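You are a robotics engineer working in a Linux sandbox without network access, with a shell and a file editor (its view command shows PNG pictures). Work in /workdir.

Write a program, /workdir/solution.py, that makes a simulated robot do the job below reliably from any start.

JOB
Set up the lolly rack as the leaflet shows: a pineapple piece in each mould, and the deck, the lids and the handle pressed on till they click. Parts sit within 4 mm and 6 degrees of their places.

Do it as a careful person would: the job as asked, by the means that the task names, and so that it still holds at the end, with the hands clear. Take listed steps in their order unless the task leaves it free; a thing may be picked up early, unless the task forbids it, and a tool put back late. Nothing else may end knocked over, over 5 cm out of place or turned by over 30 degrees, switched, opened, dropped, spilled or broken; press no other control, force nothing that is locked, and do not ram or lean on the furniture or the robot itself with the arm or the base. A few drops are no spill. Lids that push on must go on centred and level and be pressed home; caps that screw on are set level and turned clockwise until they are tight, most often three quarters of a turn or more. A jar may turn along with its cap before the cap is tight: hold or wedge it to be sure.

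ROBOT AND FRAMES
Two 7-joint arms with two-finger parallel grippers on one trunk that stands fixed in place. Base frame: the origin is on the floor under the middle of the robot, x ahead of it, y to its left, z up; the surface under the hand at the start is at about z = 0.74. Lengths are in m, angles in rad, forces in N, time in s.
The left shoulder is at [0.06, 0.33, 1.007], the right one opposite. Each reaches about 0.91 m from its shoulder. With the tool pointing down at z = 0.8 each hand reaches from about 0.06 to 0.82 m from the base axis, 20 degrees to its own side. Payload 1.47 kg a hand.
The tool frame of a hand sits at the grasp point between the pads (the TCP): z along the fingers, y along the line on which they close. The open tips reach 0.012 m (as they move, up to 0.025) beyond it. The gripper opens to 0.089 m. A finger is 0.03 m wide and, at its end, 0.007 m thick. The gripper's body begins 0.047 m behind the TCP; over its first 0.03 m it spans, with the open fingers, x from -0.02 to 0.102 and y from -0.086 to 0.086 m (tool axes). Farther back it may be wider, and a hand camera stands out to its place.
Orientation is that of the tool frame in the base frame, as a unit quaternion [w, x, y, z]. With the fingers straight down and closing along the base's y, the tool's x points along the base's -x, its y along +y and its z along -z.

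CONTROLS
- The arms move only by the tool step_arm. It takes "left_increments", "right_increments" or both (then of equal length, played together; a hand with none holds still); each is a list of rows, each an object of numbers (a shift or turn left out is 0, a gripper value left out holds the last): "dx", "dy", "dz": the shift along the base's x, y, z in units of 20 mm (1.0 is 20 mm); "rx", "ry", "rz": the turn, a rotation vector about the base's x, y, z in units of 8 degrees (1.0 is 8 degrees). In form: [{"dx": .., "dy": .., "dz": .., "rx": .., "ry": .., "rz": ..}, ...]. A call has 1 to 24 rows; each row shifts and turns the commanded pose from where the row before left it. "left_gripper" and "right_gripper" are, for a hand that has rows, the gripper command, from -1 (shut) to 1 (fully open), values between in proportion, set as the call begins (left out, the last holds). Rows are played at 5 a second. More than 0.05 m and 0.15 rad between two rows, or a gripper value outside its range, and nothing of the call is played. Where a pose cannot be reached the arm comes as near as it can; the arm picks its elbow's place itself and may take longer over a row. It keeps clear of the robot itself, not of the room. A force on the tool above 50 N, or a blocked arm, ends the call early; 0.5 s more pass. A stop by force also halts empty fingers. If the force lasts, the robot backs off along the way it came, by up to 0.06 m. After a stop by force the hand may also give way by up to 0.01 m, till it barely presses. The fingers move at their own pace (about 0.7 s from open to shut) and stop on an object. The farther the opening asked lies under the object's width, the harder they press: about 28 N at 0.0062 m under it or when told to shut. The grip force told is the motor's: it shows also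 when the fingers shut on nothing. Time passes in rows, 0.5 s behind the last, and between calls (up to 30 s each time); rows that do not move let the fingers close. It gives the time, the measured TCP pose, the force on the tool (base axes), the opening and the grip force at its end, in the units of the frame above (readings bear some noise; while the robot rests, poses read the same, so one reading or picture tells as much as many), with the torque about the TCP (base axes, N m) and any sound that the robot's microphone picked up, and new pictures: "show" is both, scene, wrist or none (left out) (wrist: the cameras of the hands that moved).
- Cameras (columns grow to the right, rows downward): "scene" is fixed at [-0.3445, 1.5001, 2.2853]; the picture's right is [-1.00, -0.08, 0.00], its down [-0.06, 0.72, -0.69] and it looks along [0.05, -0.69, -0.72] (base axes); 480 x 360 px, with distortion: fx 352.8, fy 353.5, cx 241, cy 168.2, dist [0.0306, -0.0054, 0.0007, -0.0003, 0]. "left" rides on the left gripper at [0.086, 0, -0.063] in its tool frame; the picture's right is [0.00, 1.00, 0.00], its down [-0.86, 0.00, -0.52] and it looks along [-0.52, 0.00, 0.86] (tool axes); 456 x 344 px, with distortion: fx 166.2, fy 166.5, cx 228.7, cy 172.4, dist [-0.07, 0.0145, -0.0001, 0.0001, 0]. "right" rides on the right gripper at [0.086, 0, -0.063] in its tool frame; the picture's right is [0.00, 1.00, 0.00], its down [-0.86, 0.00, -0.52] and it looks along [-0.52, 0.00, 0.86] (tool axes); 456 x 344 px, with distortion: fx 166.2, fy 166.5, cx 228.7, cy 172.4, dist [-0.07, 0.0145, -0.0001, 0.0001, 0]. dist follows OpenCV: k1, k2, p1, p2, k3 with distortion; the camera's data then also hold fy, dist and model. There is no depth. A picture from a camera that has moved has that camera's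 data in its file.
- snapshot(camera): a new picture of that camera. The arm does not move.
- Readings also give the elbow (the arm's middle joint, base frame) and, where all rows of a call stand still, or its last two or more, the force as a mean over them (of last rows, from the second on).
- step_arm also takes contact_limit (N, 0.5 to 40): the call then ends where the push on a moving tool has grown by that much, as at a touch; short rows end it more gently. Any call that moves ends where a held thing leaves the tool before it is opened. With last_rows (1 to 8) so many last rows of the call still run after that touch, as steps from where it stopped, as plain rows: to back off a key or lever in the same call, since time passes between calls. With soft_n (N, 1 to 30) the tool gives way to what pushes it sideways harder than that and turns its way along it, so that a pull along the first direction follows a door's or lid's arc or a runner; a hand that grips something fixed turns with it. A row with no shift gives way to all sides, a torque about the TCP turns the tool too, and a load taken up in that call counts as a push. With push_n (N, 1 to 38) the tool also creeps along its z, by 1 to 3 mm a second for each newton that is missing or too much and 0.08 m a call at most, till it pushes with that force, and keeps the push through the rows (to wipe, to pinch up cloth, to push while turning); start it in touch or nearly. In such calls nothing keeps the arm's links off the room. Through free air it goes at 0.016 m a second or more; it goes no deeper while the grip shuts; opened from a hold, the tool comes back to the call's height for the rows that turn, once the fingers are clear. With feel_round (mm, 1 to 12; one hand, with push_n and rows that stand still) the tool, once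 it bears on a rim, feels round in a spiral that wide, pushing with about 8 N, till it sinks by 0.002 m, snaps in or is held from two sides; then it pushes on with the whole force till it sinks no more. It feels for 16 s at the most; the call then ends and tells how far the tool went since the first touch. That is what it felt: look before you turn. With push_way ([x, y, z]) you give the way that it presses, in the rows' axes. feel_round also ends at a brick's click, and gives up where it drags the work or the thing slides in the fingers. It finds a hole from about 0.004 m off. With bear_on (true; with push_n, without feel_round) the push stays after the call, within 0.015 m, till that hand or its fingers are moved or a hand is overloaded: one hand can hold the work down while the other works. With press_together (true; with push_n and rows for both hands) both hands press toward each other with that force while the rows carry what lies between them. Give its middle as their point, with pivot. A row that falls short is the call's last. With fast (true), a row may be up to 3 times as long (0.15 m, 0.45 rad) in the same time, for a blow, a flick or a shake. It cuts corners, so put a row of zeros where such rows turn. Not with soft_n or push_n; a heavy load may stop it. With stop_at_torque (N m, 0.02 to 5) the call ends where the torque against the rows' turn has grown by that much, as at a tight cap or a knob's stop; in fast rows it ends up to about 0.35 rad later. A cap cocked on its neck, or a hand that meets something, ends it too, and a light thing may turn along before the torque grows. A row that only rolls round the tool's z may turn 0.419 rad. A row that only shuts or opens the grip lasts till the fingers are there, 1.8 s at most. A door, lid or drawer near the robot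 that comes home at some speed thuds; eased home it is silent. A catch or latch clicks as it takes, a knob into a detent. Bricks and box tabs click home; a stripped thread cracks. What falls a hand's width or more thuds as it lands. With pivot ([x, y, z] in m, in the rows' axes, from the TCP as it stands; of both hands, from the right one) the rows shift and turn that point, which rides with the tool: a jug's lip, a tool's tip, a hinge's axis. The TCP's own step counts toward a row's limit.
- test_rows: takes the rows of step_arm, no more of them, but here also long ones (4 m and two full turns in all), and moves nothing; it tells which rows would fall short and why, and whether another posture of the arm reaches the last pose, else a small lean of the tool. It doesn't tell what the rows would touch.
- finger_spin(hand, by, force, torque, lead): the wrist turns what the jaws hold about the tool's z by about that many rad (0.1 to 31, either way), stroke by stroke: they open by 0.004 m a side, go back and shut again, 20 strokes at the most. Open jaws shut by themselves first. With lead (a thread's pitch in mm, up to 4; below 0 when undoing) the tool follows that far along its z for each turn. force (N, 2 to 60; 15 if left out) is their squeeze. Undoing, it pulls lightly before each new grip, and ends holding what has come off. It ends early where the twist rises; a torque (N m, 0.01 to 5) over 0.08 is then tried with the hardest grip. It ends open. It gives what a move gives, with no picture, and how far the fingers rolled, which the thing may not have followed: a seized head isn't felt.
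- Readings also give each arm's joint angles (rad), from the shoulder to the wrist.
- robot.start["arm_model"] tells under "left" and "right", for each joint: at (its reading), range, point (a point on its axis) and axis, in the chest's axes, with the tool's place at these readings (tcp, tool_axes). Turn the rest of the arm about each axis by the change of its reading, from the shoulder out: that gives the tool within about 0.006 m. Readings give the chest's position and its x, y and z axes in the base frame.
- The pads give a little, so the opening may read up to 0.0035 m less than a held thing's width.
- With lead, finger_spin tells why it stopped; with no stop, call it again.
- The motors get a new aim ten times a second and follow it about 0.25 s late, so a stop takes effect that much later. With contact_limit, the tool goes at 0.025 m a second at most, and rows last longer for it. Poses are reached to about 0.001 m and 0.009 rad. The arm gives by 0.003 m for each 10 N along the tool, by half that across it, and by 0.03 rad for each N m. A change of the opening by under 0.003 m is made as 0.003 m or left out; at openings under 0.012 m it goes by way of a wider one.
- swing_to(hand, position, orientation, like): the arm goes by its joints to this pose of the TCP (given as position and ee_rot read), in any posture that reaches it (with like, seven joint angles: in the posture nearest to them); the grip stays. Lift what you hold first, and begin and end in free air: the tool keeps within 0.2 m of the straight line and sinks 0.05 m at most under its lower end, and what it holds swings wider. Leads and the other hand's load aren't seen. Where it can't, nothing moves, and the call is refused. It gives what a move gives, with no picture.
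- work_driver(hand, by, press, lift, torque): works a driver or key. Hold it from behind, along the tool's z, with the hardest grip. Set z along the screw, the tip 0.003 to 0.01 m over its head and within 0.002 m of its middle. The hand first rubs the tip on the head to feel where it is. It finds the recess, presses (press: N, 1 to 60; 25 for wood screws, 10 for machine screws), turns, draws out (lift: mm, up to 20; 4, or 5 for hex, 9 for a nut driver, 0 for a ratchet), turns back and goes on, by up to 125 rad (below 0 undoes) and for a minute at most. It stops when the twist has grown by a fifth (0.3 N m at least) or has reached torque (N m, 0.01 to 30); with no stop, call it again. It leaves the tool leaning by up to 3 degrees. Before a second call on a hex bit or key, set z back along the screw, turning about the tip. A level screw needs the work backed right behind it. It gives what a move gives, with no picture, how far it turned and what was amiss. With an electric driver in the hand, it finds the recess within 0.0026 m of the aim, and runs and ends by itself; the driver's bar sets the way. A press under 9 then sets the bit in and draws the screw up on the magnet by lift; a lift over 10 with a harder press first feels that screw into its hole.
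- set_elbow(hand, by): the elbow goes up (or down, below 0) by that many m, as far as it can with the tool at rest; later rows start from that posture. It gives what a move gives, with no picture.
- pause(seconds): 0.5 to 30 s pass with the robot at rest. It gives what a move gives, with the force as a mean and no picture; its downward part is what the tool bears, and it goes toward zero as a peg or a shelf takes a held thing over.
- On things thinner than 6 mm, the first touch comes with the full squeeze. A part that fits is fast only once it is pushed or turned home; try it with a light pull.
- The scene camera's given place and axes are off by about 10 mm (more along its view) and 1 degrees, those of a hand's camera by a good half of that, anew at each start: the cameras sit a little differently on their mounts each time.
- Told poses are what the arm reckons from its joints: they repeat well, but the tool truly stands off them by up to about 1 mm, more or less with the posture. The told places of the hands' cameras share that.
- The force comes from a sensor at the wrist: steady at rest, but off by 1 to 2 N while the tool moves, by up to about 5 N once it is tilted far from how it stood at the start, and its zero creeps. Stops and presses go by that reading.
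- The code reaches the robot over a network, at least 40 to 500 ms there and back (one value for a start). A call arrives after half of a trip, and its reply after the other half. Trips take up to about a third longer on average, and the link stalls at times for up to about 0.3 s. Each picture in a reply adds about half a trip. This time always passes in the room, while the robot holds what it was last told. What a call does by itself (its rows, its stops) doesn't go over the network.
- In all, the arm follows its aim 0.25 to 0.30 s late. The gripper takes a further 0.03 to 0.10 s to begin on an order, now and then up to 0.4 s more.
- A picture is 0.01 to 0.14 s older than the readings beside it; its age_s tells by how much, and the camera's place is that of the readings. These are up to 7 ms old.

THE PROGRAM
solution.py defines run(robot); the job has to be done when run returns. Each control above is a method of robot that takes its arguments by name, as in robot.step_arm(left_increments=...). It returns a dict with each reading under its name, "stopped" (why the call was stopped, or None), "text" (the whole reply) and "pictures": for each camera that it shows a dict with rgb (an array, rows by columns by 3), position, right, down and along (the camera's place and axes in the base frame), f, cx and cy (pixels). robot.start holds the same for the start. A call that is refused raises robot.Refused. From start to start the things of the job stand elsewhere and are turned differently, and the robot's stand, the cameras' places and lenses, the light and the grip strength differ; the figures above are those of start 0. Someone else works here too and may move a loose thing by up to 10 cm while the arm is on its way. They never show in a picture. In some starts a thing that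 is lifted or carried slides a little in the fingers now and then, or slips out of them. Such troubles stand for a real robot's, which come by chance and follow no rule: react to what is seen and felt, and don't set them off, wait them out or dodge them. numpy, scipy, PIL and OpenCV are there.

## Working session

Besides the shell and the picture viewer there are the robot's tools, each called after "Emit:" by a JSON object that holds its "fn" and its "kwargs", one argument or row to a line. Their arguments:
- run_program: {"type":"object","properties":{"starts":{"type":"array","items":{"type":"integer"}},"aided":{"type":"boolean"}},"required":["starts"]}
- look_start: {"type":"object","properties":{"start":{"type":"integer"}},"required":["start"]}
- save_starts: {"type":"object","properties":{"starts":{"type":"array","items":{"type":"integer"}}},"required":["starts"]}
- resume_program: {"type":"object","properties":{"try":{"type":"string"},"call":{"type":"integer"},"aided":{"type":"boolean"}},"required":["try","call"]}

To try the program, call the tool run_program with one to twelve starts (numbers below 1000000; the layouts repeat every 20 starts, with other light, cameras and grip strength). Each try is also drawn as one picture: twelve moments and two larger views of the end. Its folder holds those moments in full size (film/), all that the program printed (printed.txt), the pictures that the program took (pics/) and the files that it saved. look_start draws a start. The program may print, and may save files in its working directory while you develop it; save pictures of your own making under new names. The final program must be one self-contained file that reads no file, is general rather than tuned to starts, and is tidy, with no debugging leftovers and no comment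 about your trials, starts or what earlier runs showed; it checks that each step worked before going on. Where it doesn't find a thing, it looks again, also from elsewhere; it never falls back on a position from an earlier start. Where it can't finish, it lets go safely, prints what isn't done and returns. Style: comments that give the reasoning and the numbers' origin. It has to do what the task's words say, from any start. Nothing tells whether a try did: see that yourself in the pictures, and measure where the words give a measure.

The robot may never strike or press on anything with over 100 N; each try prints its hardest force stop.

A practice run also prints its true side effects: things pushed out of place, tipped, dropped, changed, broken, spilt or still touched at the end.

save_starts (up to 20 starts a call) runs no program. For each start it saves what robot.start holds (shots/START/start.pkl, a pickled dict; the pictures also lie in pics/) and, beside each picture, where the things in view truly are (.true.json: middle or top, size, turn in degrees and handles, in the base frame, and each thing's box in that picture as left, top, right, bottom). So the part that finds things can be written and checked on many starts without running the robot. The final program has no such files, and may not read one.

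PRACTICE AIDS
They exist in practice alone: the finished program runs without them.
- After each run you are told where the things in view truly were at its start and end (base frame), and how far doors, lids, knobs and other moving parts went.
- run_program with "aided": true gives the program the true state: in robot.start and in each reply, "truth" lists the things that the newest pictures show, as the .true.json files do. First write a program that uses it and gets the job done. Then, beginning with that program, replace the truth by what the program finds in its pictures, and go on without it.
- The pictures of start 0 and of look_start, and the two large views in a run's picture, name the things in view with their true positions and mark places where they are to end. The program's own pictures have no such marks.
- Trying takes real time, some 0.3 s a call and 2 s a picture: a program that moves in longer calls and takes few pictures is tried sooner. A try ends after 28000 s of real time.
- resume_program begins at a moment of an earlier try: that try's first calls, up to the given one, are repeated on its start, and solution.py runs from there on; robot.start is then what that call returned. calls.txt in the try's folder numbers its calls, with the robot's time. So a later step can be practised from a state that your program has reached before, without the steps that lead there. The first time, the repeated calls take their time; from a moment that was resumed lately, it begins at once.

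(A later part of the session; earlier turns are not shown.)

```bash
cd /workdir && cat src/f_grasp.py src/g_find.py
```

```text
# ------------------------------------------------------------------------------------------------
# Choosing grasps
# ------------------------------------------------------------------------------------------------

class Grips:
    """Tool poses, in a part's frame, that pinch the same two faces: the fingertips go `depth` past
    each of the points, coming along `way` turned about the closing axis by each of the angles.
    Only `final` grips hold a part so that it can be put in its place. The others are for a part
    that lies badly, so they are also tried off centre, and askew: a loose part then turns square
    to the closing pads, which gives the poses `held`."""

    def __init__(self, part, points, closing, way, angles, width, depth, spare, cost=0.0, final=True, skews=(0,)):
        self.width, self.opening, self.final = width * MM, (width + 2 * spare) * MM, final
        poses, held, costs = [], [], []
        for (rank, point), angle, off, skew, y in product(enumerate(np.atleast_2d(points)), angles,
                                                          (0,) if final else (0, -7, 7), skews, (closing, -closing)):
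            z = turn(closing * angle * DEG) @ way
            x = np.cross(y, z)
            pinch, back = frame((point + off * x) * MM, np.c_[x, y, z]), tip_reach(self.width) - depth * MM
            for twin in [np.eye(4)] if final else [np.eye(4), HALF_TURN]:
                held.append(backed(twin @ pinch, back))
                poses.append(backed(twin @ pinch @ frame(axes=turn(X * skew * DEG)), back))
                costs.append(cost + 0.15 * rank ** 2 + (abs(off) + abs(skew)) / 20 + (angle / (58 if final else 100)) ** 2)
        free = np.min([clearance(backed(np.array(poses), by), gripper_boxes(gap), part.boxes) for gap, by in
                       [(self.opening, 0), (self.opening, 0.02)]] +
                      [clearance(held, gripper_boxes(self.width + 0.003), part.boxes)], 0) > 0.001
        self.poses, self.held, self.costs = (np.array(values)[free] for values in (poses, held, costs))
        part.grips.append(self)


TILTS, STICK = range(-60, 61, 10), [(0, 0, -30), (0, 0, -42)]
Grips(DECK, (0, 0, 21), Y, -Z, (0,), 8, 15.5, 12)
Grips(MOULD, (0, 0, -1), Y, -Z, TILTS, 32, 12, 5)
Grips(MOULD, (0, 0, -1), X, -Z, TILTS, 54, 12, 6, cost=1.5)
Grips(PIECE, (0, 0, 16), X, -Z, (0,), 24, 11, 7)
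Grips(PIECE, (0, 0, 12), X, -Z, (-30, -15, 15, 30), 24, 4, 7, cost=0.5)
Grips(LID, [(0, 0, 15), (0, 0, 22), (0, 0, 28)], Y, -Z, TILTS, 10, 8, 7)
Grips(LID, (0, 0, 1.5), X, Y, range(-80, 81, 10), 58, 9, 6, final=False)
Grips(LID, STICK, X, Y, range(-60, 91, 15), 12, 5, 6, cost=1, final=False)
Grips(LID, STICK, Y, X, range(-90, 61, 15), 2.5, 8, 7, cost=1, final=False)
Grips(LID, (-8, 0, 1.5), Y, X, range(-45, 46, 15), 36, 6, 6, cost=1, final=False)
Grips(LID, [(0, -12, -1.5), (14, -12, -1.5), (-14, -12, -1.5)], Z, Y, (0, -15, 15), 9, 5.5, 5, cost=1.2, final=False, skews=(0, -16, 16))
Grips(LID, (-20, 0, -1.5), Z, X, range(-45, 46, 15), 9, 3, 5, cost=1.2, final=False)
Grips(HANDLE, (0, 0, 95), Y, -Z, TILTS, 15, 9, 10)
# How far each part is lifted straight out of its place, and lowered straight into the rack.
DECK.rise, MOULD.rise, PIECE.rise, LID.rise, HANDLE.rise = 0.04, 0.1, 0.03, 0.065, 0.045


def efforts(hand, poses, grips, obstacles, outs):
    """What it costs a hand to pinch or let go at these poses and to carry the part along each of
    the `outs`; infinite where it cannot. Less than 8 mm of room cost more and more."""
    def narrowed(room, poses, gap):
        room, free = room.copy(), room > 0.001
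        room[free] = np.minimum(room[free], clearance(poses[free], gripper_boxes(gap), obstacles + [TABLE_BOX], 0.008))
        return room

    coming = np.where(poses[:, 2, 2] < -0.3, 0.008, 0)
    for by in (0, 0.012, 0.028, HOVER):
        coming = narrowed(coming, backed(poses, by), grips.opening)
    costs = np.full((len(outs), len(poses)), np.inf)
    for cost, out in zip(costs, outs):
        room = coming
        for share in (0, 0.25, 0.6, 1):
            room = narrowed(room, frame(share * out) @ poses, grips.width)
        free = room > 0.001
        if free.any():
            ends = np.vstack([poses[free], backed(poses[free], HOVER), frame(out) @ poses[free]])
            strain = hand.arm.solve(ends)[1].reshape(3, -1).max(0)
            cost[free] = np.where(strain < 0.97, 1.5 * strain ** 2 + 2 * (1 - room[free] / 0.008) ** 2, np.inf)
    return costs


def ways_out(thing, obstacles):
    """Straight up if nothing lies over the thing; else the slanting ways that are free."""
    def free(out):
        room = clearance([shifted(thing.pose, s * out) for s in np.linspace(0, 1.3, 9)], thing.part.boxes, obstacles)
        return room.min() > min(room[0], 0.004) - 0.002

    up = Z * thing.part.rise
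    slants = (turn(Z * yaw * DEG) @ turn(X * lean * DEG) @ up for lean in (35, 65) for yaw in range(0, 360, 30))
    return [up] if free(up) else [out for out in slants if free(out)]


class Grasp:
    """One of a set of grips for one hand, with what it costs to use it."""

    def __init__(self, hand, grips, k, cost, thing=None, out=None):
        self.hand, self.grips, self.thing, self.out = hand, grips, thing, out
        self.pose, self.held, self.cost = grips.poses[k], grips.held[k], grips.costs[k] + cost


def cheapest(options):
    return sorted((option for option in options if np.isfinite(option.cost)), key=lambda option: option.cost)


def takings(hand, thing, obstacles):
    """The grasps by which a hand can take a thing from where it is."""
    found, outs = [], ways_out(thing, obstacles)
    for grips in thing.part.grips if outs else []:
        costs = efforts(hand, thing.pose @ grips.poses, grips, obstacles, outs)
        found += [Grasp(hand, grips, k, costs[j, k], thing, outs[j]) for k, j in enumerate(costs.argmin(0))]
    return cheapest(found)


def leavings(hand, part, grips, poses, goals, obstacles):
    """For each of these poses of the tool on a part, the cost of putting the part at each goal."""
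    poses = (np.array(goals) @ poses[:, None]).reshape(-1, 4, 4)
    return efforts(hand, poses, grips, obstacles, [Z * part.rise]).reshape(-1, len(goals))


def final_grasps(hand, part, goals, obstacles):
    """The grasps with which a hand can put a part at one of the goals."""
    return cheapest(Grasp(hand, grips, k, cost) for grips in part.grips if grips.final
                    for k, cost in enumerate(leavings(hand, part, grips, grips.poses, goals, obstacles).min(1)))


class Meeting:
    def __init__(self, grasp, pose, cost):
        self.grasp, self.pose, self.cost = grasp, pose, cost


MEETING_TURNS = [(turn(Z * yaw * DEG) @ turn(X * swing * DEG) @ turn(-Y * lean * DEG), (abs(yaw) + abs(swing) + lean) / 150)
                 for yaw in (0, -30, 30) for swing in (0, -20, 20) for lean in (0, 25)]


def meetings(part, giving, takings, over, obstacles):
    """Ways to pass a part on to one of the other hand's grasps. The hands meet in a V, each from its
    own side, low over a point well inside the table, so that what slips does not fall far."""
    taken, given = np.array([grasp.held for grasp in takings]).reshape(-1, 4, 4), giving.held
    room = np.full(len(taken), 0.015)
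    for grips in {grasp.grips for grasp in takings}:
        some = np.array([grasp.grips is grips for grasp in takings])
        for by in (0, 0.02, HOVER):
            coming = clearance(backed(taken[some], by), gripper_boxes(grips.opening), placed(given, gripper_boxes(giving.grips.width)))
            going = clearance(taken[some], gripper_boxes(grips.width), placed(backed(given, by), gripper_boxes(giving.grips.opening)))
            room[some] = np.min([room[some], coming, going], 0)
    first_costs = np.array([grasp.cost for grasp in takings]) + np.where(room > 0.004, 3 * (1 - room / 0.015) ** 2, np.inf)
    places, found = over + lattice((0, -0.07), (0, 0.1, 0.2), (0.19, 0.25)), []
    for rank, j in enumerate(np.argsort(first_costs)[:16]):
        if np.isinf(first_costs[j]) or found and rank >= 4:
            break
        down, across = unit(given[:3, 2] + taken[j, :3, 2] + 1e-3 * given[:3, 0]), given[:3, 2] - taken[j, :3, 2]
        upright = Rotation.align_vectors([Y * takings[j].hand.side, -Z], [unit(across), down])[0].as_matrix()
        poses = np.array([frame(place, axes @ upright) for axes, _ in MEETING_TURNS for place in places])
        costs = np.add.outer([cost for _, cost in MEETING_TURNS], 4 * np.linalg.norm(places - over, axis=1)).ravel()
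        costs += np.where(clearance(poses, part.boxes, obstacles) > 0.025, first_costs[j], np.inf)
        for grasp in (giving, takings[j]):
            strain = grasp.hand.arm.solve(backed(poses @ grasp.held, HOVER / 2))[1]
            free = clearance(poses @ grasp.held, gripper_boxes(grasp.grips.opening), obstacles) > 0.025
            costs += np.where(free & (strain < 0.8), 2 * strain ** 2, np.inf)
        found += [Meeting(takings[j], poses[k], costs[k]) for k in np.argsort(costs)[:3]]
    return cheapest(found)


def passing_grasps(hand, part):
    """Grasps that serve to hold a part while the other hand takes a new one."""
    return [Grasp(hand, grips, k, 0) for grips in part.grips if not grips.final for k in range(len(grips.poses))
            if np.allclose(grips.poses[k], grips.held[k]) and grips.costs[k] < 1.3 and grips.poses[k, 2, 2] > 0.15]


# ------------------------------------------------------------------------------------------------
# Finding the things
# ------------------------------------------------------------------------------------------------

SLIGHT = spread(3, 3, 3, 4, 4, 4)
SLID = spread(3, 3, 0.3, 0.2, 0.2, 2)
RING = [0.19 * np.array([np.cos(a), np.sin(a), 0]) for a in np.radians([180, 90, 270, 135, 225, 0, 45, 315])]
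# Least share of a part's outline that has to show for it to count as found. Real parts give 0.7 and
# more, shadows and drawings under 0.35; rims are thin lines, which also turn up by chance, and
# the pieces are cut unevenly.
DECK.support, MOULD.support, PIECE.support, LID.support, HANDLE.support = 0.55, 0.75, 0.25, 0.55, 0.55


def needed(found, part):
    if not found:
        raise Trouble(f'the {part.name} is not to be seen')
    return found[0]


class Finder(Scene):
    def survey(self, attempt):
        """Find what stays in place, and calibrate both cameras: their told mounts are off by up to
        15 mm, but many views of a known shape agree only when the mount is right."""
        self.things, views = [], {hand: [hand.view().hide()] for hand in self.hands}
        for hand, ys in ((self.left, (0.2, 0.5)), (self.right, (0.05, -0.25))):
            hand.mount_fix = np.eye(4)
            self.park(hand.other)
            for y in ys:
                views[hand].append(self.look(hand, np.array([0.55 + 0.05 * attempt, y, TABLE]), views[hand], near=0.38))
        views = views[self.left] + views[self.right]
        leaflet = self.add(LEAFLET, needed(search(views, LEAFLET, TABLE, cell=0.006, yaws=np.arange(-130, -49, 4), least=0.15), LEAFLET))
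        views = self.screened(views)
        deck, self.base, self.holder = (
            self.add(part, needed(search(views, part, z, cell=0.005, yaws=np.arange(-180, end, 6), least=0.25), part))
            for part, z, end in ((DECK, TABLE + 0.004, 0), (BASE, TABLE, 0), (HOLDER, TABLE, 180)))
        self.base.seat = np.eye(4)
        views += self.calibrate(self.left, {deck: 4, self.base: 3}, RESTING)
        views += self.calibrate(self.right, {self.base: 5}, spread(1, 1, 1, 0.2, 0.2, 0.3))

        close = self.inspect(self.right, self.holder.pose[:3, 3] + 0.02 * Z, 5, near=0.27, but=[self.holder])
        rough = needed(search(close, HOLDER, TABLE, around(self.holder.pose, 0.08), yaws=np.arange(-180, 180, 3), least=0.2), HOLDER)
        seen = fit(close, HOLDER, rough, RESTING, (10, 6, 4, 3, 2))
        self.holder.pose = needed(seen.good(0.35) and [seen.pose], HOLDER)
        views = self.screened(views + close, leaflet)
        leaflet.pose = needed(search(views, LEAFLET, TABLE, around(leaflet.pose, 0.06),
                                     yaws=yaw_of(leaflet.pose) / DEG + np.arange(-14, 15, 2), least=0.1), LEAFLET)
        self.spot_in_holder(close)
        # The moulds come on a tray behind the deck's, the fruit on a plate in front of the base.
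        self.usual = {DECK: deck.pose[:3, 3], MOULD: deck.pose[:3, 3] + 0.19 * X, PIECE: self.base.pose[:3, 3] - 0.17 * X,
                      LID: self.holder.pose[:3, 3] - 0.04 * X, HANDLE: apply(self.holder.pose, 0.125 * Y)}

    def calibrate(self, hand, counts, unsure):
        self.park(hand.other)
        aside = list(counts) + [self.holder]
        views = [view for thing, count in counts.items()
                 for view in self.inspect(hand, thing.pose[:3, 3] + 0.01 * Z, count, near=0.21, but=aside, turned=2)]
        for reaches in ((14, 10, 6, 4), (3, 2, 2)):
            fits = fit_together(self.screened(views, *aside), [(thing.part, thing.pose, unsure) for thing in counts], reaches, hand)
            for thing, seen in zip(counts, fits):
                thing.pose = seen.pose
        if not all(seen.good(0.5, 100) for seen in fits):
            raise Trouble(f'the {hand.name} camera could not be calibrated')
        return views

    def note(self, part, seen):
        """Take a fit for a loose part if it is good and not one that is known already."""
        new = all(apart(thing.pose, seen.pose)[0] > 0.012 for thing in self.all(part))
        return new and seen.good(part.support) and self.add(part, seen.pose)

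    def spot_in_holder(self, views):
        """The handle in its blocks, and the lids that stand in the bars' slots."""
        for part, places in ((HANDLE, [(0, 125, 4)]), (LID, product((-82, 0, 82), (-45, 45), [60]))):
            self.screened(views)
            for place in places:
                self.note(part, fit(views, part, self.holder.pose @ frame(np.array(place) * MM), SLIGHT, (4, 3, 2)))

    def spot_upright(self, part, views, point):
        z, cell, least = {DECK: (0.004, 0.004, 0.3), MOULD: (0.087, 0.002, 0.2), PIECE: (0.004, 0.0015, 0.4)}[part]
        for rough in search(views, part, TABLE + z, around(frame(point), 0.2), cell, least=least, most=16, spacing=0.02):
            seen = fit(views, part, rough, spread(5, 5, 4 if part is MOULD else 1.5, 0.3, 0.3, 12), (4, 3, 2, 2))
            if distance(apply(seen.pose, part.points), self.screens()).min() > 0:
                self.note(part, seen)

    def spot_tumbled(self, part, views, point, wanted):
        """Go up to each lump of the part's colour and find how the part lies there."""
        tried = [(pose, half + 0.015) for thing in self.all(LEAFLET) for pose, half in thing.boxes]
        for _ in range(wanted + 3):
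            known = [b for thing in self.things if thing.part.colour == part.colour for b in thing.boxes]
            lumps = clumps(self.screened(views), part.colour, around(frame(point), 0.3), known + tried)
            if not lumps or len(self.loose(part)) >= wanted:
                return
            close = self.inspect(self.free_hand(lumps[0]), lumps[0], 3, near=0.19)
            rough = locate(close + views, part, lumps[0], self.screens(*self.all(part)), known)
            if not self.note(part, fit(close, part, rough.pose, ANY, (3, 2, 2))):
                tried.append((frame(lumps[0]), np.full(3, 0.02)))

    def seek(self, part, wanted):
        """Look for loose parts of a kind: where one was last seen, where they come, then all round."""
        middles = [self.usual[part]] if part.last_seen is None else [part.last_seen, self.usual[part]]
        for point in middles + [middles[0] + step for step in RING]:
            if len(self.loose(part)) >= wanted:
                return
            point = np.r_[np.clip(point[:2], (0.25, -0.6), (0.9, 0.8)), TABLE + (0.085 if part is MOULD else 0.02)]
            try:
                views = self.inspect(self.free_hand(point), point, 4, near=0.26 if part is LID else 0.21)
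                if part in (LID, HANDLE):
                    self.spot_in_holder(views)
                else:
                    self.spot_upright(part, views, point)
                if part is not MOULD:
                    self.spot_tumbled(part, views, point, wanted)
            except Trouble as trouble:
                print(f'looking on elsewhere: {trouble}')

    def anchor(self):
        """The part of the rack that shows best where the rack stands."""
        return next((deck for deck in self.all(DECK) if deck.seat is not None), self.base)

    def move_rack(self, anchor_pose):
        rack = anchor_pose @ inv(self.anchor().seat)
        for thing in self.things:
            if thing.seat is not None:
                thing.pose = rack @ thing.seat

    def check_rack(self, views):
        """Follow small shifts of the rack; if it is not where it was, find it and start anew."""
        anchor = self.anchor()
        seen = fit(self.screened(views, anchor, self.base), anchor.part, anchor.pose, SLID, (4, 3, 2, 2))
        if seen.good(0.35, 25):
            return self.move_rack(seen.pose)
        rack = [thing for thing in self.things if thing.seat is not None]
        views = self.inspect(self.free_hand(anchor.pose[:3, 3]), anchor.pose[:3, 3], 4, near=0.28, steep=75, but=rack)
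        rough = needed(search(views, anchor.part, anchor.pose[2, 3], around(anchor.pose, 0.14), least=0.15), anchor.part)
        self.move_rack(twin_nearest(rough, anchor.pose))
        seen = fit(self.screened(views, anchor, self.base), anchor.part, anchor.pose, spread(8, 8, 0.3, 0.2, 0.2, 6))
        self.move_rack(seen.pose)
        raise Trouble('the rack was not where it had been')

    def check_load(self, hand, views):
        """Find the held part between the pads. It can slide along them and turn about the line on
        which they close, but hardly otherwise. Gives how far it was from where it was thought."""
        closing, before = np.abs(hand.held[:3, 1]), hand.load_pose
        unsure = spread(*(4 - 2.5 * closing), *(1.5 + 5 * closing))
        self.screened(views, hand)
        seen = max((fit(views, hand.load, before, unsure * wide, reaches) for wide, reaches in
                    ((1, (4, 3, 2, 2)), (2, (12, 8, 5, 3, 2)))), key=lambda seen: seen.support * seen.count)
        if not seen.good(0.45, 12):
            return None
        hand.held = inv(seen.pose) @ hand.pose
        return apart(before, seen.pose)
```

```bash
cd /workdir && cat src/h_job.py src/y_dev.py; cat sf.py dev.py
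```

```text
# ------------------------------------------------------------------------------------------------
# The job
# ------------------------------------------------------------------------------------------------

def cells(height):
    return [frame((x * MM, y * MM, height)) for x, y in CELLS]


# The leaflet's steps, each a part and its seats in the base's frame. A piece is let go with its
# foot just inside a mould, as the fingers do not fit in.
STEPS = [(DECK, [frame(Z * DECK_SEAT)]), (MOULD, cells(RIM_SEAT)), (PIECE, cells(RIM_SEAT - 0.002)),
         (LID, cells(RIM_SEAT)), (HANDLE, [frame(Z * HANDLE_SEAT)])]
CLICKING = (DECK, LID, HANDLE)


class Job(Finder):
    def __init__(self, robot):
        super().__init__(robot)
        self.open_seats = {part: list(seats) for part, seats in STEPS}
        self.failed = []

    def goals(self, part):
        """Each open seat, both ways round."""
        return [self.base.pose @ seat @ twin for seat in self.open_seats[part] for twin in (np.eye(4), HALF_TURN)]

    def meetings(self, part, giving, obstacles):
        """Ways to a grasp for putting the part in; failing that, to one that lets the hands swap again."""
        taker, over, around_it = giving.hand.other, self.holder.pose[:3, 3], obstacles + [CLUTTER]
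        return (meetings(part, giving, final_grasps(taker, part, self.goals(part), obstacles), over, around_it) or
                meetings(part, giving, passing_grasps(taker, part), over, around_it))

    def choose(self, part):
        """Which loose part to take next, and how. Far moulds need a leaning hand, so they go first,
        while the rack has room for it; of the rest, what lies on top goes first."""
        def order(thing):
            return -np.linalg.norm(thing.pose[:3, 3] - self.left.arm.shoulder) if part is MOULD else -thing.pose[2, 3]

        options = []
        for thing in sorted(self.loose(part), key=order):
            obstacles = self.obstacles(thing)
            for hand in self.hands:
                grasps = takings(hand, thing, obstacles)
                for grasp in grasps:
                    grasp.cost += sum(0.5 + 2 * np.allclose(grasp.pose, tried.pose) for tried in self.failed
                                      if tried.hand is hand and tried.grips is grasp.grips)
                for grips in {grasp.grips for grasp in grasps if grasp.grips.final}:
                    some = [grasp for grasp in grasps if grasp.grips is grips]
                    costs = leavings(hand, part, grips, np.array([grasp.held for grasp in some]), self.goals(part), obstacles)
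                    options += [(grasp.cost + cost, grasp) for grasp, cost in zip(some, costs.min(1)) if np.isfinite(cost)]
                for grasp in cheapest(grasps)[:5]:
                    if min((cost for cost, _ in options), default=np.inf) > grasp.cost + 3.5:
                        options += [(grasp.cost + way.cost + (2.5 if way.grasp.grips.final else 6), grasp)
                                    for way in self.meetings(part, grasp, obstacles)[:1]]
            if min((cost for cost, _ in options), default=np.inf) < 5.5:
                break
        if not options:
            self.things = [thing for thing in self.things if thing not in self.loose(part)]
            raise Trouble(f'no {part.name} is to be had')
        return min(options, key=lambda option: option[0])[1]

    def take(self, grasp):
        hand, thing, part = grasp.hand, grasp.thing, grasp.thing.part
        self.failed.append(grasp)
        self.park(hand.other)
        hand.open_to(grasp.grips.opening)
        at = thing.pose @ grasp.pose
        hand.travel(backed(at, HOVER), self.obstacles(), then=[at, shifted(at, grasp.out)])
        # If anything fails from here on, the thing has to be found again.
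        self.things.remove(thing)
        part.last_seen = thing.pose[:3, 3]
        unsure = SLIGHT if part is LID else spread(3, 3, 0.5, 0.3, 0.3, 4)
        seen = fit(self.screened([hand.view()]), part, thing.pose, unsure, (4, 3, 2))
        if not seen.good(0.75 * part.support, 6):
            raise Trouble(f'the {part.name} is not where it was')
        at = seen.pose @ grasp.pose
        try:
            hand.straight(backed(at, 0.03))
            hand.straight(at, 0.005, contact_limit=6)
            hand.pinch(part, grasp.grips)
        except Trouble:
            hand.let_go(grasp.grips)
            raise
        hand.load, hand.grips, hand.held = part, grasp.grips, grasp.held
        if hand.play(between(hand.aim, shifted(at, grasp.out), 0.005), contact_limit=20):
            hand.play(between(hand.aim, at, 0.005), contact_limit=20)
            hand.let_go(grasp.grips)
            raise Trouble(f'the {part.name} does not come free')
        self.failed.pop()

    def hand_over(self, giver):
        taker, part = giver.other, giver.load
        self.park(taker)
        for way in self.meetings(part, giver, self.obstacles())[:6]:
            route = giver.route(way.pose @ giver.held, self.obstacles())
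            if route:
                break
        else:
            raise Trouble(f'the hands find no way to pass the {part.name} on')
        giver.follow(route)
        grasp, given = way.grasp, giver.grips
        taker.open_to(grasp.grips.opening)
        taker.travel(backed(way.pose @ grasp.held, HOVER), self.keep_off(), then=[way.pose @ grasp.held])
        off = self.check_load(giver, [giver.view(), taker.view()])
        at = giver.load_pose @ grasp.held
        if off is None or clearance(at, gripper_boxes(grasp.grips.opening), placed(giver.pose, gripper_boxes(giver.gap))) < 0.002:
            raise Trouble(f'the {part.name} has slid in the {giver.name} hand')
        try:
            taker.straight(backed(at, 0.035))
            taker.straight(at, 0.005, contact_limit=6)
            taker.pinch(part, grasp.grips)
        except Trouble:
            taker.let_go(grasp.grips)
            raise
        taker.load, taker.grips, taker.held = part, grasp.grips, grasp.held
        giver.let_go(given)
        self.check_load(taker, [giver.view(), taker.view()])

    def line_up(self, hand, seat, height, helped):
        """Measure the rack and the held part in the same views, so that the cameras' errors cancel,
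        and bring the part over its seat. A side view by the other hand is the surer one."""
        if helped:
            hand.other.open_to(OPEN)
            views = self.inspect(hand.other, (self.base.pose @ seat)[:3, 3] + 0.03 * Z, 2, near=0.24, steep=35,
                                 but=[hand] + [thing for thing in self.things if thing.seat is not None])
        else:
            views = [hand.view()]
        self.check_rack(views)
        if hand.load is not PIECE and self.check_load(hand, views) is None:
            if helped:
                raise Trouble(f'the {hand.load.name} does not show in the {hand.name} hand')
            return self.line_up(hand, seat, height, True)
        hand.straight(lifted(self.base.pose @ seat @ hand.held, height), 0.005, contact_limit=6)

    def put(self, hand, k):
        """Bring the held part to one of the goals, press it home, let go, and see that it sits."""
        part, seats = hand.load, self.open_seats[hand.load]
        seat = seats[k // 2] @ (HALF_TURN if k % 2 else np.eye(4))
        self.park(hand.other)
        at = self.base.pose @ seat @ hand.held
        hand.travel(lifted(at, part.rise + 0.005), self.obstacles(), then=[at])
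        try:
            self.line_up(hand, seat, part.rise, part in (DECK, HANDLE))
            if part is HANDLE:
                hand.straight(lifted(hand.aim, 0.022 - part.rise), 0.005, contact_limit=6)
                self.line_up(hand, seat, 0.018, True)
            at, idle = self.base.pose @ seat @ hand.held, hand.wrench
            depth = 0 if part is PIECE else 0.004
            hand.play(between(hand.aim, lifted(at, 0.01), 0.005) + between(lifted(at, 0.01), lifted(at, -depth), 0.002) +
                      [lifted(at, -depth)] * 2, contact_limit=5)
            # Parts come to rest up to 3 mm over their seats, and heights are known to about 2 mm.
            if hand.pose[2, 3] - at[2, 3] > 0.005:
                raise Trouble(f'the {part.name} caught on an edge')
            if part in CLICKING and not hand.press(hand.load_pose[:3, 3], idle):
                raise Trouble(f'the {part.name} did not click')
        except Trouble:
            hand.play(between(hand.aim, lifted(at, part.rise), 0.005), contact_limit=20)
            raise
        hand.let_go(hand.grips)
        part.last_seen = at[:3, 3]
        if not self.sits(hand, part, self.base.pose @ seat):
            raise Trouble(f'the {part.name} does not sit in its place')
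        del seats[k // 2]
        if part is not PIECE:
            self.add(part, self.base.pose @ seat, seat)

    def sits(self, hand, part, goal):
        if part is PIECE:
            # It lies on the mould's bottom, where it hides the blue base when seen from straight above.
            bottom = apply(goal, lattice(np.arange(-10, 11, 2), (-4, -2, 0, 2, 4), [-68]) * MM)
            view = self.look(hand, bottom.mean(0), near=0.27, steep=90, within=4, but=self.things)
            return (sample(view.contrast('wood'), view.project(bottom)) > 8).mean() > 0.15
        seen = fit(self.screened([hand.view()], self.base), part, goal, spread(2, 2, 1, 1.5, 1.5, 3), (4, 3, 2))
        way, angle = apart(seen.pose, goal)
        return seen.good(0.4, 8) and way < 0.004 and angle < 6 * DEG

    def advance(self, part):
        """The next move towards having one more of these parts in its place."""
        hand = next((hand for hand in self.hands if hand.load), None)
        if hand is None:
            self.seek(part, len(self.open_seats[part]))
            return self.take(self.choose(part))
        costs = leavings(hand, part, hand.grips, hand.held[None], self.goals(part), self.obstacles())[0]
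        costs += [0.15 * apart(goal, hand.load_pose)[1] for goal in self.goals(part)]
        if hand.grips.final and np.isfinite(costs.min()):
            return self.put(hand, costs.argmin())
        return self.hand_over(hand)

    def work(self):
        for attempt in range(3):
            try:
                self.survey(attempt)
                break
            except Trouble as trouble:
                print(f'looking again: {trouble}')
        else:
            raise Trouble('the set was not found on the table')
        self.assemble()

    def assemble(self):
        for part, _ in STEPS:
            while self.open_seats[part]:
                self.seat_one(part)

    def seat_one(self, part):
        count, self.failed = len(self.open_seats[part]), []
        for _ in range(14):
            try:
                self.advance(part)
            except Trouble as trouble:
                print(f'starting over: {trouble}')
            if len(self.open_seats[part]) < count:
                return
        raise Trouble(f'the {part.name} could not be put in')

    def stand_down(self):
        for hand in self.hands:
            try:
                self.park(hand)
            except Trouble as trouble:
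                print(trouble)


def run(robot):
    job = Job(robot)
    try:
        job.work()
    except Trouble as trouble:
        print(f'Given up: {trouble}.')
    job.stand_down()
    missing = [f'{len(seats)} x {part.name}' for part, seats in job.open_seats.items() if seats]
    print(f'Not in place: {", ".join(missing)}.' if missing else 'The rack is set up.')


# ---- development only ----
import pickle as _pk, time as _time, io as _io, base64 as _b64, zlib as _zl, traceback as _tb, builtins as _bi, os as _os
_LOG = {'views': [], 'calls': 0, 'clock': 0, 'checks': {}, 'fits': [], 'troubles': []}
_lines = []
def pp(T): return '(%.1f %.1f %.1f y%.1f t%.1f)' % (*(T[:3, 3] * 1000), yaw_of(T) / DEG, tilt_of(T) / DEG)
def p6(T): return str(np.r_[T[:3, 3] * 1000, turn_of(T[:3, :3]) / DEG].round(1).tolist())
def log(*a):
    _lines.append('[v%d c%d %ds] ' % (len(_LOG['views']) - 1, _LOG['calls'], _LOG['clock']) + ' '.join(str(x) for x in a))
def print(*a):
    log('PRINT', *a); _LOG['troubles'].append(' '.join(map(str, a)))
_init = View.__init__
def _keep(self, picture, hand, robot_boxes):
    _init(self, picture, hand, robot_boxes); self.picture = {k: picture[k] for k in picture}
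    self.number = len(_LOG['views']); self.gap = hand.gap; self.held = hand.held if hand.load else None
    _LOG['views'].append(dict(self.picture, hand=hand.name, tp=self.tool[:3, 3], tR=self.tool[:3, :3], gap=hand.gap, robot=robot_boxes, grasp=self.held, fix=hand.mount_fix))
View.__init__ = _keep
_fit_together = fit_together
def fit_together(views, items, reaches=(6, 4, 3, 2, 2), calibrate=None):
    out = _fit_together(views, items, reaches, calibrate)
    who = [f.name for f in _tb.extract_stack()[:-1] if f.name not in ('fit', '<genexpr>', '<listcomp>', 'wrapped')][-1]
    for (part, T, _), f in zip(items, out):
        if who != 'locate':
            _LOG['fits'].append((who, part.name, [v.number for v in views], T, f.pose, f.support, f.count))
            if f.support > .2 or not who.startswith('spot'): log('  fit#%d' % (len(_LOG['fits']) - 1), who, part.name, pp(f.pose), p6(inv(T) @ f.pose), '%.2f %d' % (f.support, f.count))
    if calibrate:
        log('  mount', p6(calibrate.mount_fix))
        for v in _LOG['views']:
            if v['hand'] == calibrate.name: v['fix'] = calibrate.mount_fix
    return out
class _Robot:
    def __init__(s, r): s.r = r; s.start = r.start; s.Refused = r.Refused
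    def __getattr__(s, n):
        def call(**k):
            _LOG['calls'] += 1
            try: out = getattr(s.r, n)(**k)
            except s.r.Refused as e:
                log('REFUSED', n, e); raise
            _LOG['clock'] = out.get('clock', _LOG['clock'])
            who = [f.name for f in _tb.extract_stack()[:-1]]
            if n == 'test_rows' and 'short' in out['text']: log('  test:', out['text'][:200].replace('\n', ' '))
            if n == 'step_arm':
                h = 'left' if 'left_increments' in k else 'right'
                if out['stopped'] or out.get('heard') or 'press' in who or 'pinch' in who:
                    log('  ', [w for w in who if w in ('press', 'pinch', 'take', 'put', 'hand_over', 'look', 'park', 'let_go', 'travel', 'line_up')], h, (np.array(out[h + '_position']) * 1000).round(1).tolist(), 'F', out[h + '_force'], out[h + '_ft_torque'], 'gap', out[h + '_finger_gap'], out[h + '_grip_force'], (out['stopped'] or '')[:40], out.get('heard') or '')
            return out
        return call
_PARTS = [DECK, BASE, MOULD, PIECE, LID, HANDLE, HOLDER, LEAFLET]
_SHARED = _PARTS + [g for p in _PARTS for g in p.grips]
def _save(job):
    class P(_pk.Pickler):
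        def persistent_id(s, o):
            if isinstance(o, Part): return ('part', o.name)
            if isinstance(o, Grips): return next(('grips', p.name, p.grips.index(o)) for p in _PARTS if o in p.grips)
            if isinstance(o, Hand): return ('hand', o.name)
            if isinstance(o, Thing): return ('thing', id(o), o.part.name, o.pose.tolist(), None if o.seat is None else o.seat.tolist())
    b = _io.BytesIO()
    P(b).dump(({k: v for k, v in vars(job).items() if k != 'failed'}, [{k: getattr(h, k) for k in ('mount_fix', 'load', 'grips', 'held', 'aim')} for h in job.hands], [p.last_seen for p in _PARTS]))
    return _b64.b64encode(_zl.compress(b.getvalue())).decode()
def _load(job, text):
    names, things = {p.name: p for p in _PARTS}, {}
    class U(_pk.Unpickler):
        def persistent_load(s, k):
            if k[0] == 'part': return names[k[1]]
            if k[0] == 'grips': return names[k[1]].grips[k[2]]
            if k[0] == 'hand': return getattr(job, k[1])
            return things.setdefault(k[1], Thing(names[k[2]], np.array(k[3]), None if k[4] is None else np.array(k[4])))
    a, b, c = U(_io.BytesIO(_zl.decompress(_b64.b64decode(text)))).load()
    vars(job).update(a)
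    for h, d in zip(job.hands, b): vars(h).update(d)
    for p, l in zip(_PARTS, c): p.last_seen = l
def _trace(cls, name, say):
    inner = getattr(cls, name)
    def wrapped(self, *a, **k):
        log(name, say(self, *a)); return inner(self, *a, **k)
    setattr(cls, name, wrapped)
def _check(job, part):
    _LOG['checks'][_LOG['calls']] = _save(job); return '%s open %d known %d  CHECKPOINT %d' % (part.name, len(job.open_seats[part]), len(job.loose(part)), _LOG['calls'])
_trace(Job, 'advance', _check)
_trace(Job, 'take', lambda s, g: '%s %s g%d cost %.1f tilt %d out %s' % (g.hand.name, pp(g.thing.pose), g.thing.part.grips.index(g.grips), g.cost, 180 - tilt_of(g.thing.pose @ g.pose) / DEG, (g.out * 1000).round()))
_trace(Job, 'put', lambda s, h, k: '%s %s tilt %d' % (h.name, pp(s.goals(h.load)[k]), 180 - tilt_of(h.held) / DEG))
_trace(Job, 'hand_over', lambda s, h: h.name)
_trace(Hand, 'press', lambda s, p, i: '%s part at %s idle %s' % (pp(s.pose), pp(s.load_pose), i))
_trace(Hand, 'let_go', lambda s, g: pp(s.load_pose) if s.load else '')
_run = run
RESUME = None
def run(robot):
    t0 = _time.time()
    if RESUME:
        _LOG['calls'] = RESUME[0]
        Job.work = lambda job: (_load(job, RESUME[1]), job.assemble())
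    try: _run(_Robot(robot))
    except Exception: print(_tb.format_exc())
    log('real', round(_time.time() - t0), 'cpu', round(_time.process_time()))
    _pk.dump(_LOG['views'], open('shots.pkl', 'wb'))
    _pk.dump(dict(checks=_LOG['checks'], fits=_LOG['fits']), open('notes.pkl', 'wb'))
    open('log.txt', 'w').write('\n'.join(_lines) + '\n')
    _bi.print('%d s, %d notes; last: %s' % (_LOG['clock'], len(_LOG['troubles']), _LOG['troubles'][-1][-300:]))
from dev import *
import sys
# sf.py RUN scale ncols crop fit-ids... : draw fits (each view of each fit); a trailing 'b' draws the pose before the fit
run,sc,nc,crop=sys.argv[1],float(sys.argv[2]),int(sys.argv[3]),int(sys.argv[4])
F=pickle.load(open(f'runs/{run}/notes.pkl','rb'))['fits'];P={p.name:p for p in (DECK,BASE,MOULD,PIECE,LID,HANDLE,HOLDER)}
ims=[];lab=[]
for a in sys.argv[5:]:
    fs=[F[int(x.rstrip('b'))] for x in a.split('+')];bs=[x.endswith('b') for x in a.split('+')]
    for n,v in zip(fs[0][2],runviews(run,fs[0][2])):
        ims.append(draw(v,[(P[f[1]],f[3] if b else f[4]) for f,b in zip(fs,bs)],sc,crop or None));lab.append('%s v%d'%(a,n))
w=max(i.shape[1] for i in ims);h=max(i.shape[0] for i in ims);w2=min(w,1900//nc)
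tile(ims,nc,(w2,int(h*w2/w)),labels=lab)
# offline loader of the solution's sources
import os; os.environ.setdefault('OMP_NUM_THREADS','1')
import glob,pickle,json,time
for _f in sorted(glob.glob('/workdir/src/[a-x]_*.py')): exec(compile(open(_f).read(),_f,'exec'))
np.set_printoptions(precision=1,suppress=True,linewidth=170)
class H:
    def __init__(s,c=None): s.mount_fix=np.eye(4) if c is None else small_move(np.array(c[:6])); s.pose=np.eye(4)
def mkview(p,h,boxes=()):
    h.pose=frame(p['tp'],p['tR']); return View(p,h,placed(h.pose,gripper_boxes(p['gap']))).hide(boxes)
def startviews(i,hands=None):
    d=pickle.load(open(f'/workdir/shots/{i}/start.pkl','rb'));o=[]
    for n in('left','right'):
        p=dict(d['pictures'][n]);q=d[n+'_ee_rot'];p.update(tp=d[n+'_position'],tR=Rotation.from_quat(q[1:]+q[:1]).as_matrix(),gap=OPEN);o.append(mkview(p,H()))
    return o
def truth(i):
    T={}
    for t in json.load(open(f'/workdir/shots/{i}/pics/000_left.true.json'))['things']:T.setdefault(t['name'],[]).append(t)
    return T
def pp(T): return '(%.1f %.1f %.1f y%.1f t%.1f)'%(*(T[:3,3]*1000),yaw_of(T)/DEG,tilt_of(T)/DEG)
def draw(v,items=(),sc=2,crop=None,depth=False):
    im=cv2.resize(np.clip(v.rgb[:,:,::-1],0,255).astype('u1'),None,fx=sc,fy=sc,interpolation=cv2.INTER_CUBIC);al=[]
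    if depth:
        m=cv2.resize((v.depth<depth).astype('u1'),None,fx=sc,fy=sc,interpolation=cv2.INTER_NEAREST);cv2.drawContours(im,cv2.findContours(m,cv2.RETR_LIST,cv2.CHAIN_APPROX_NONE)[0],-1,(0,255,255),1)
    for part,T in items:
        if len(part.points): uv=v.outline(part,T)[1]
        else: uv=v.project(apply(T@part.boxes[0][0],lattice(np.linspace(-1,1,20),[0],[-1,1])*part.boxes[0][1]))
        al.append(uv)
        for q in (uv+.5)*sc-.5: cv2.circle(im,(int(round(q[0])),int(round(q[1]))),1,(255,0,255),-1)
    if crop is not None and al and len(np.vstack(al)):
        uv=np.vstack(al);lo=np.maximum(uv.min(0)-crop,0)*sc;hi=(uv.max(0)+crop)*sc;im=im[int(lo[1]):int(hi[1]),int(lo[0]):int(hi[0])]
    return np.ascontiguousarray(im[::-1,::-1])
def tile(ims,nc,size,name='/workdir/v/a.png',labels=None):
    t=[]
    for k,im in enumerate(ims):
        s=min(size[0]/im.shape[1],size[1]/im.shape[0],1); im=cv2.resize(im,None,fx=s,fy=s,interpolation=cv2.INTER_AREA)[:size[1],:size[0]]
        o=np.zeros((size[1],size[0],3),np.uint8);o[:im.shape[0],:im.shape[1]]=im;t.append(o)
        if labels is not None: cv2.putText(o,str(labels[k]),(3,16),0,.55,(0,0,255),2)
    while len(t)%nc:t.append(t[0]*0)
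    cv2.imwrite(name,np.vstack([np.hstack(t[i:i+nc]) for i in range(0,len(t),nc)]))
def runviews(run,ids=None):
    sh=pickle.load(open(f'/workdir/runs/{run}/shots.pkl','rb'));o=[]
    for i in (range(len(sh)) if ids is None else ids):
        p=sh[i];h=H();h.mount_fix=p['fix'];h.pose=frame(p['tp'],p['tR']);h.name=p['hand'];v=View(p,h,p['robot']).hide();v.grasp=p['grasp'];v.gap=p['gap'];o.append(v)
    return o
```

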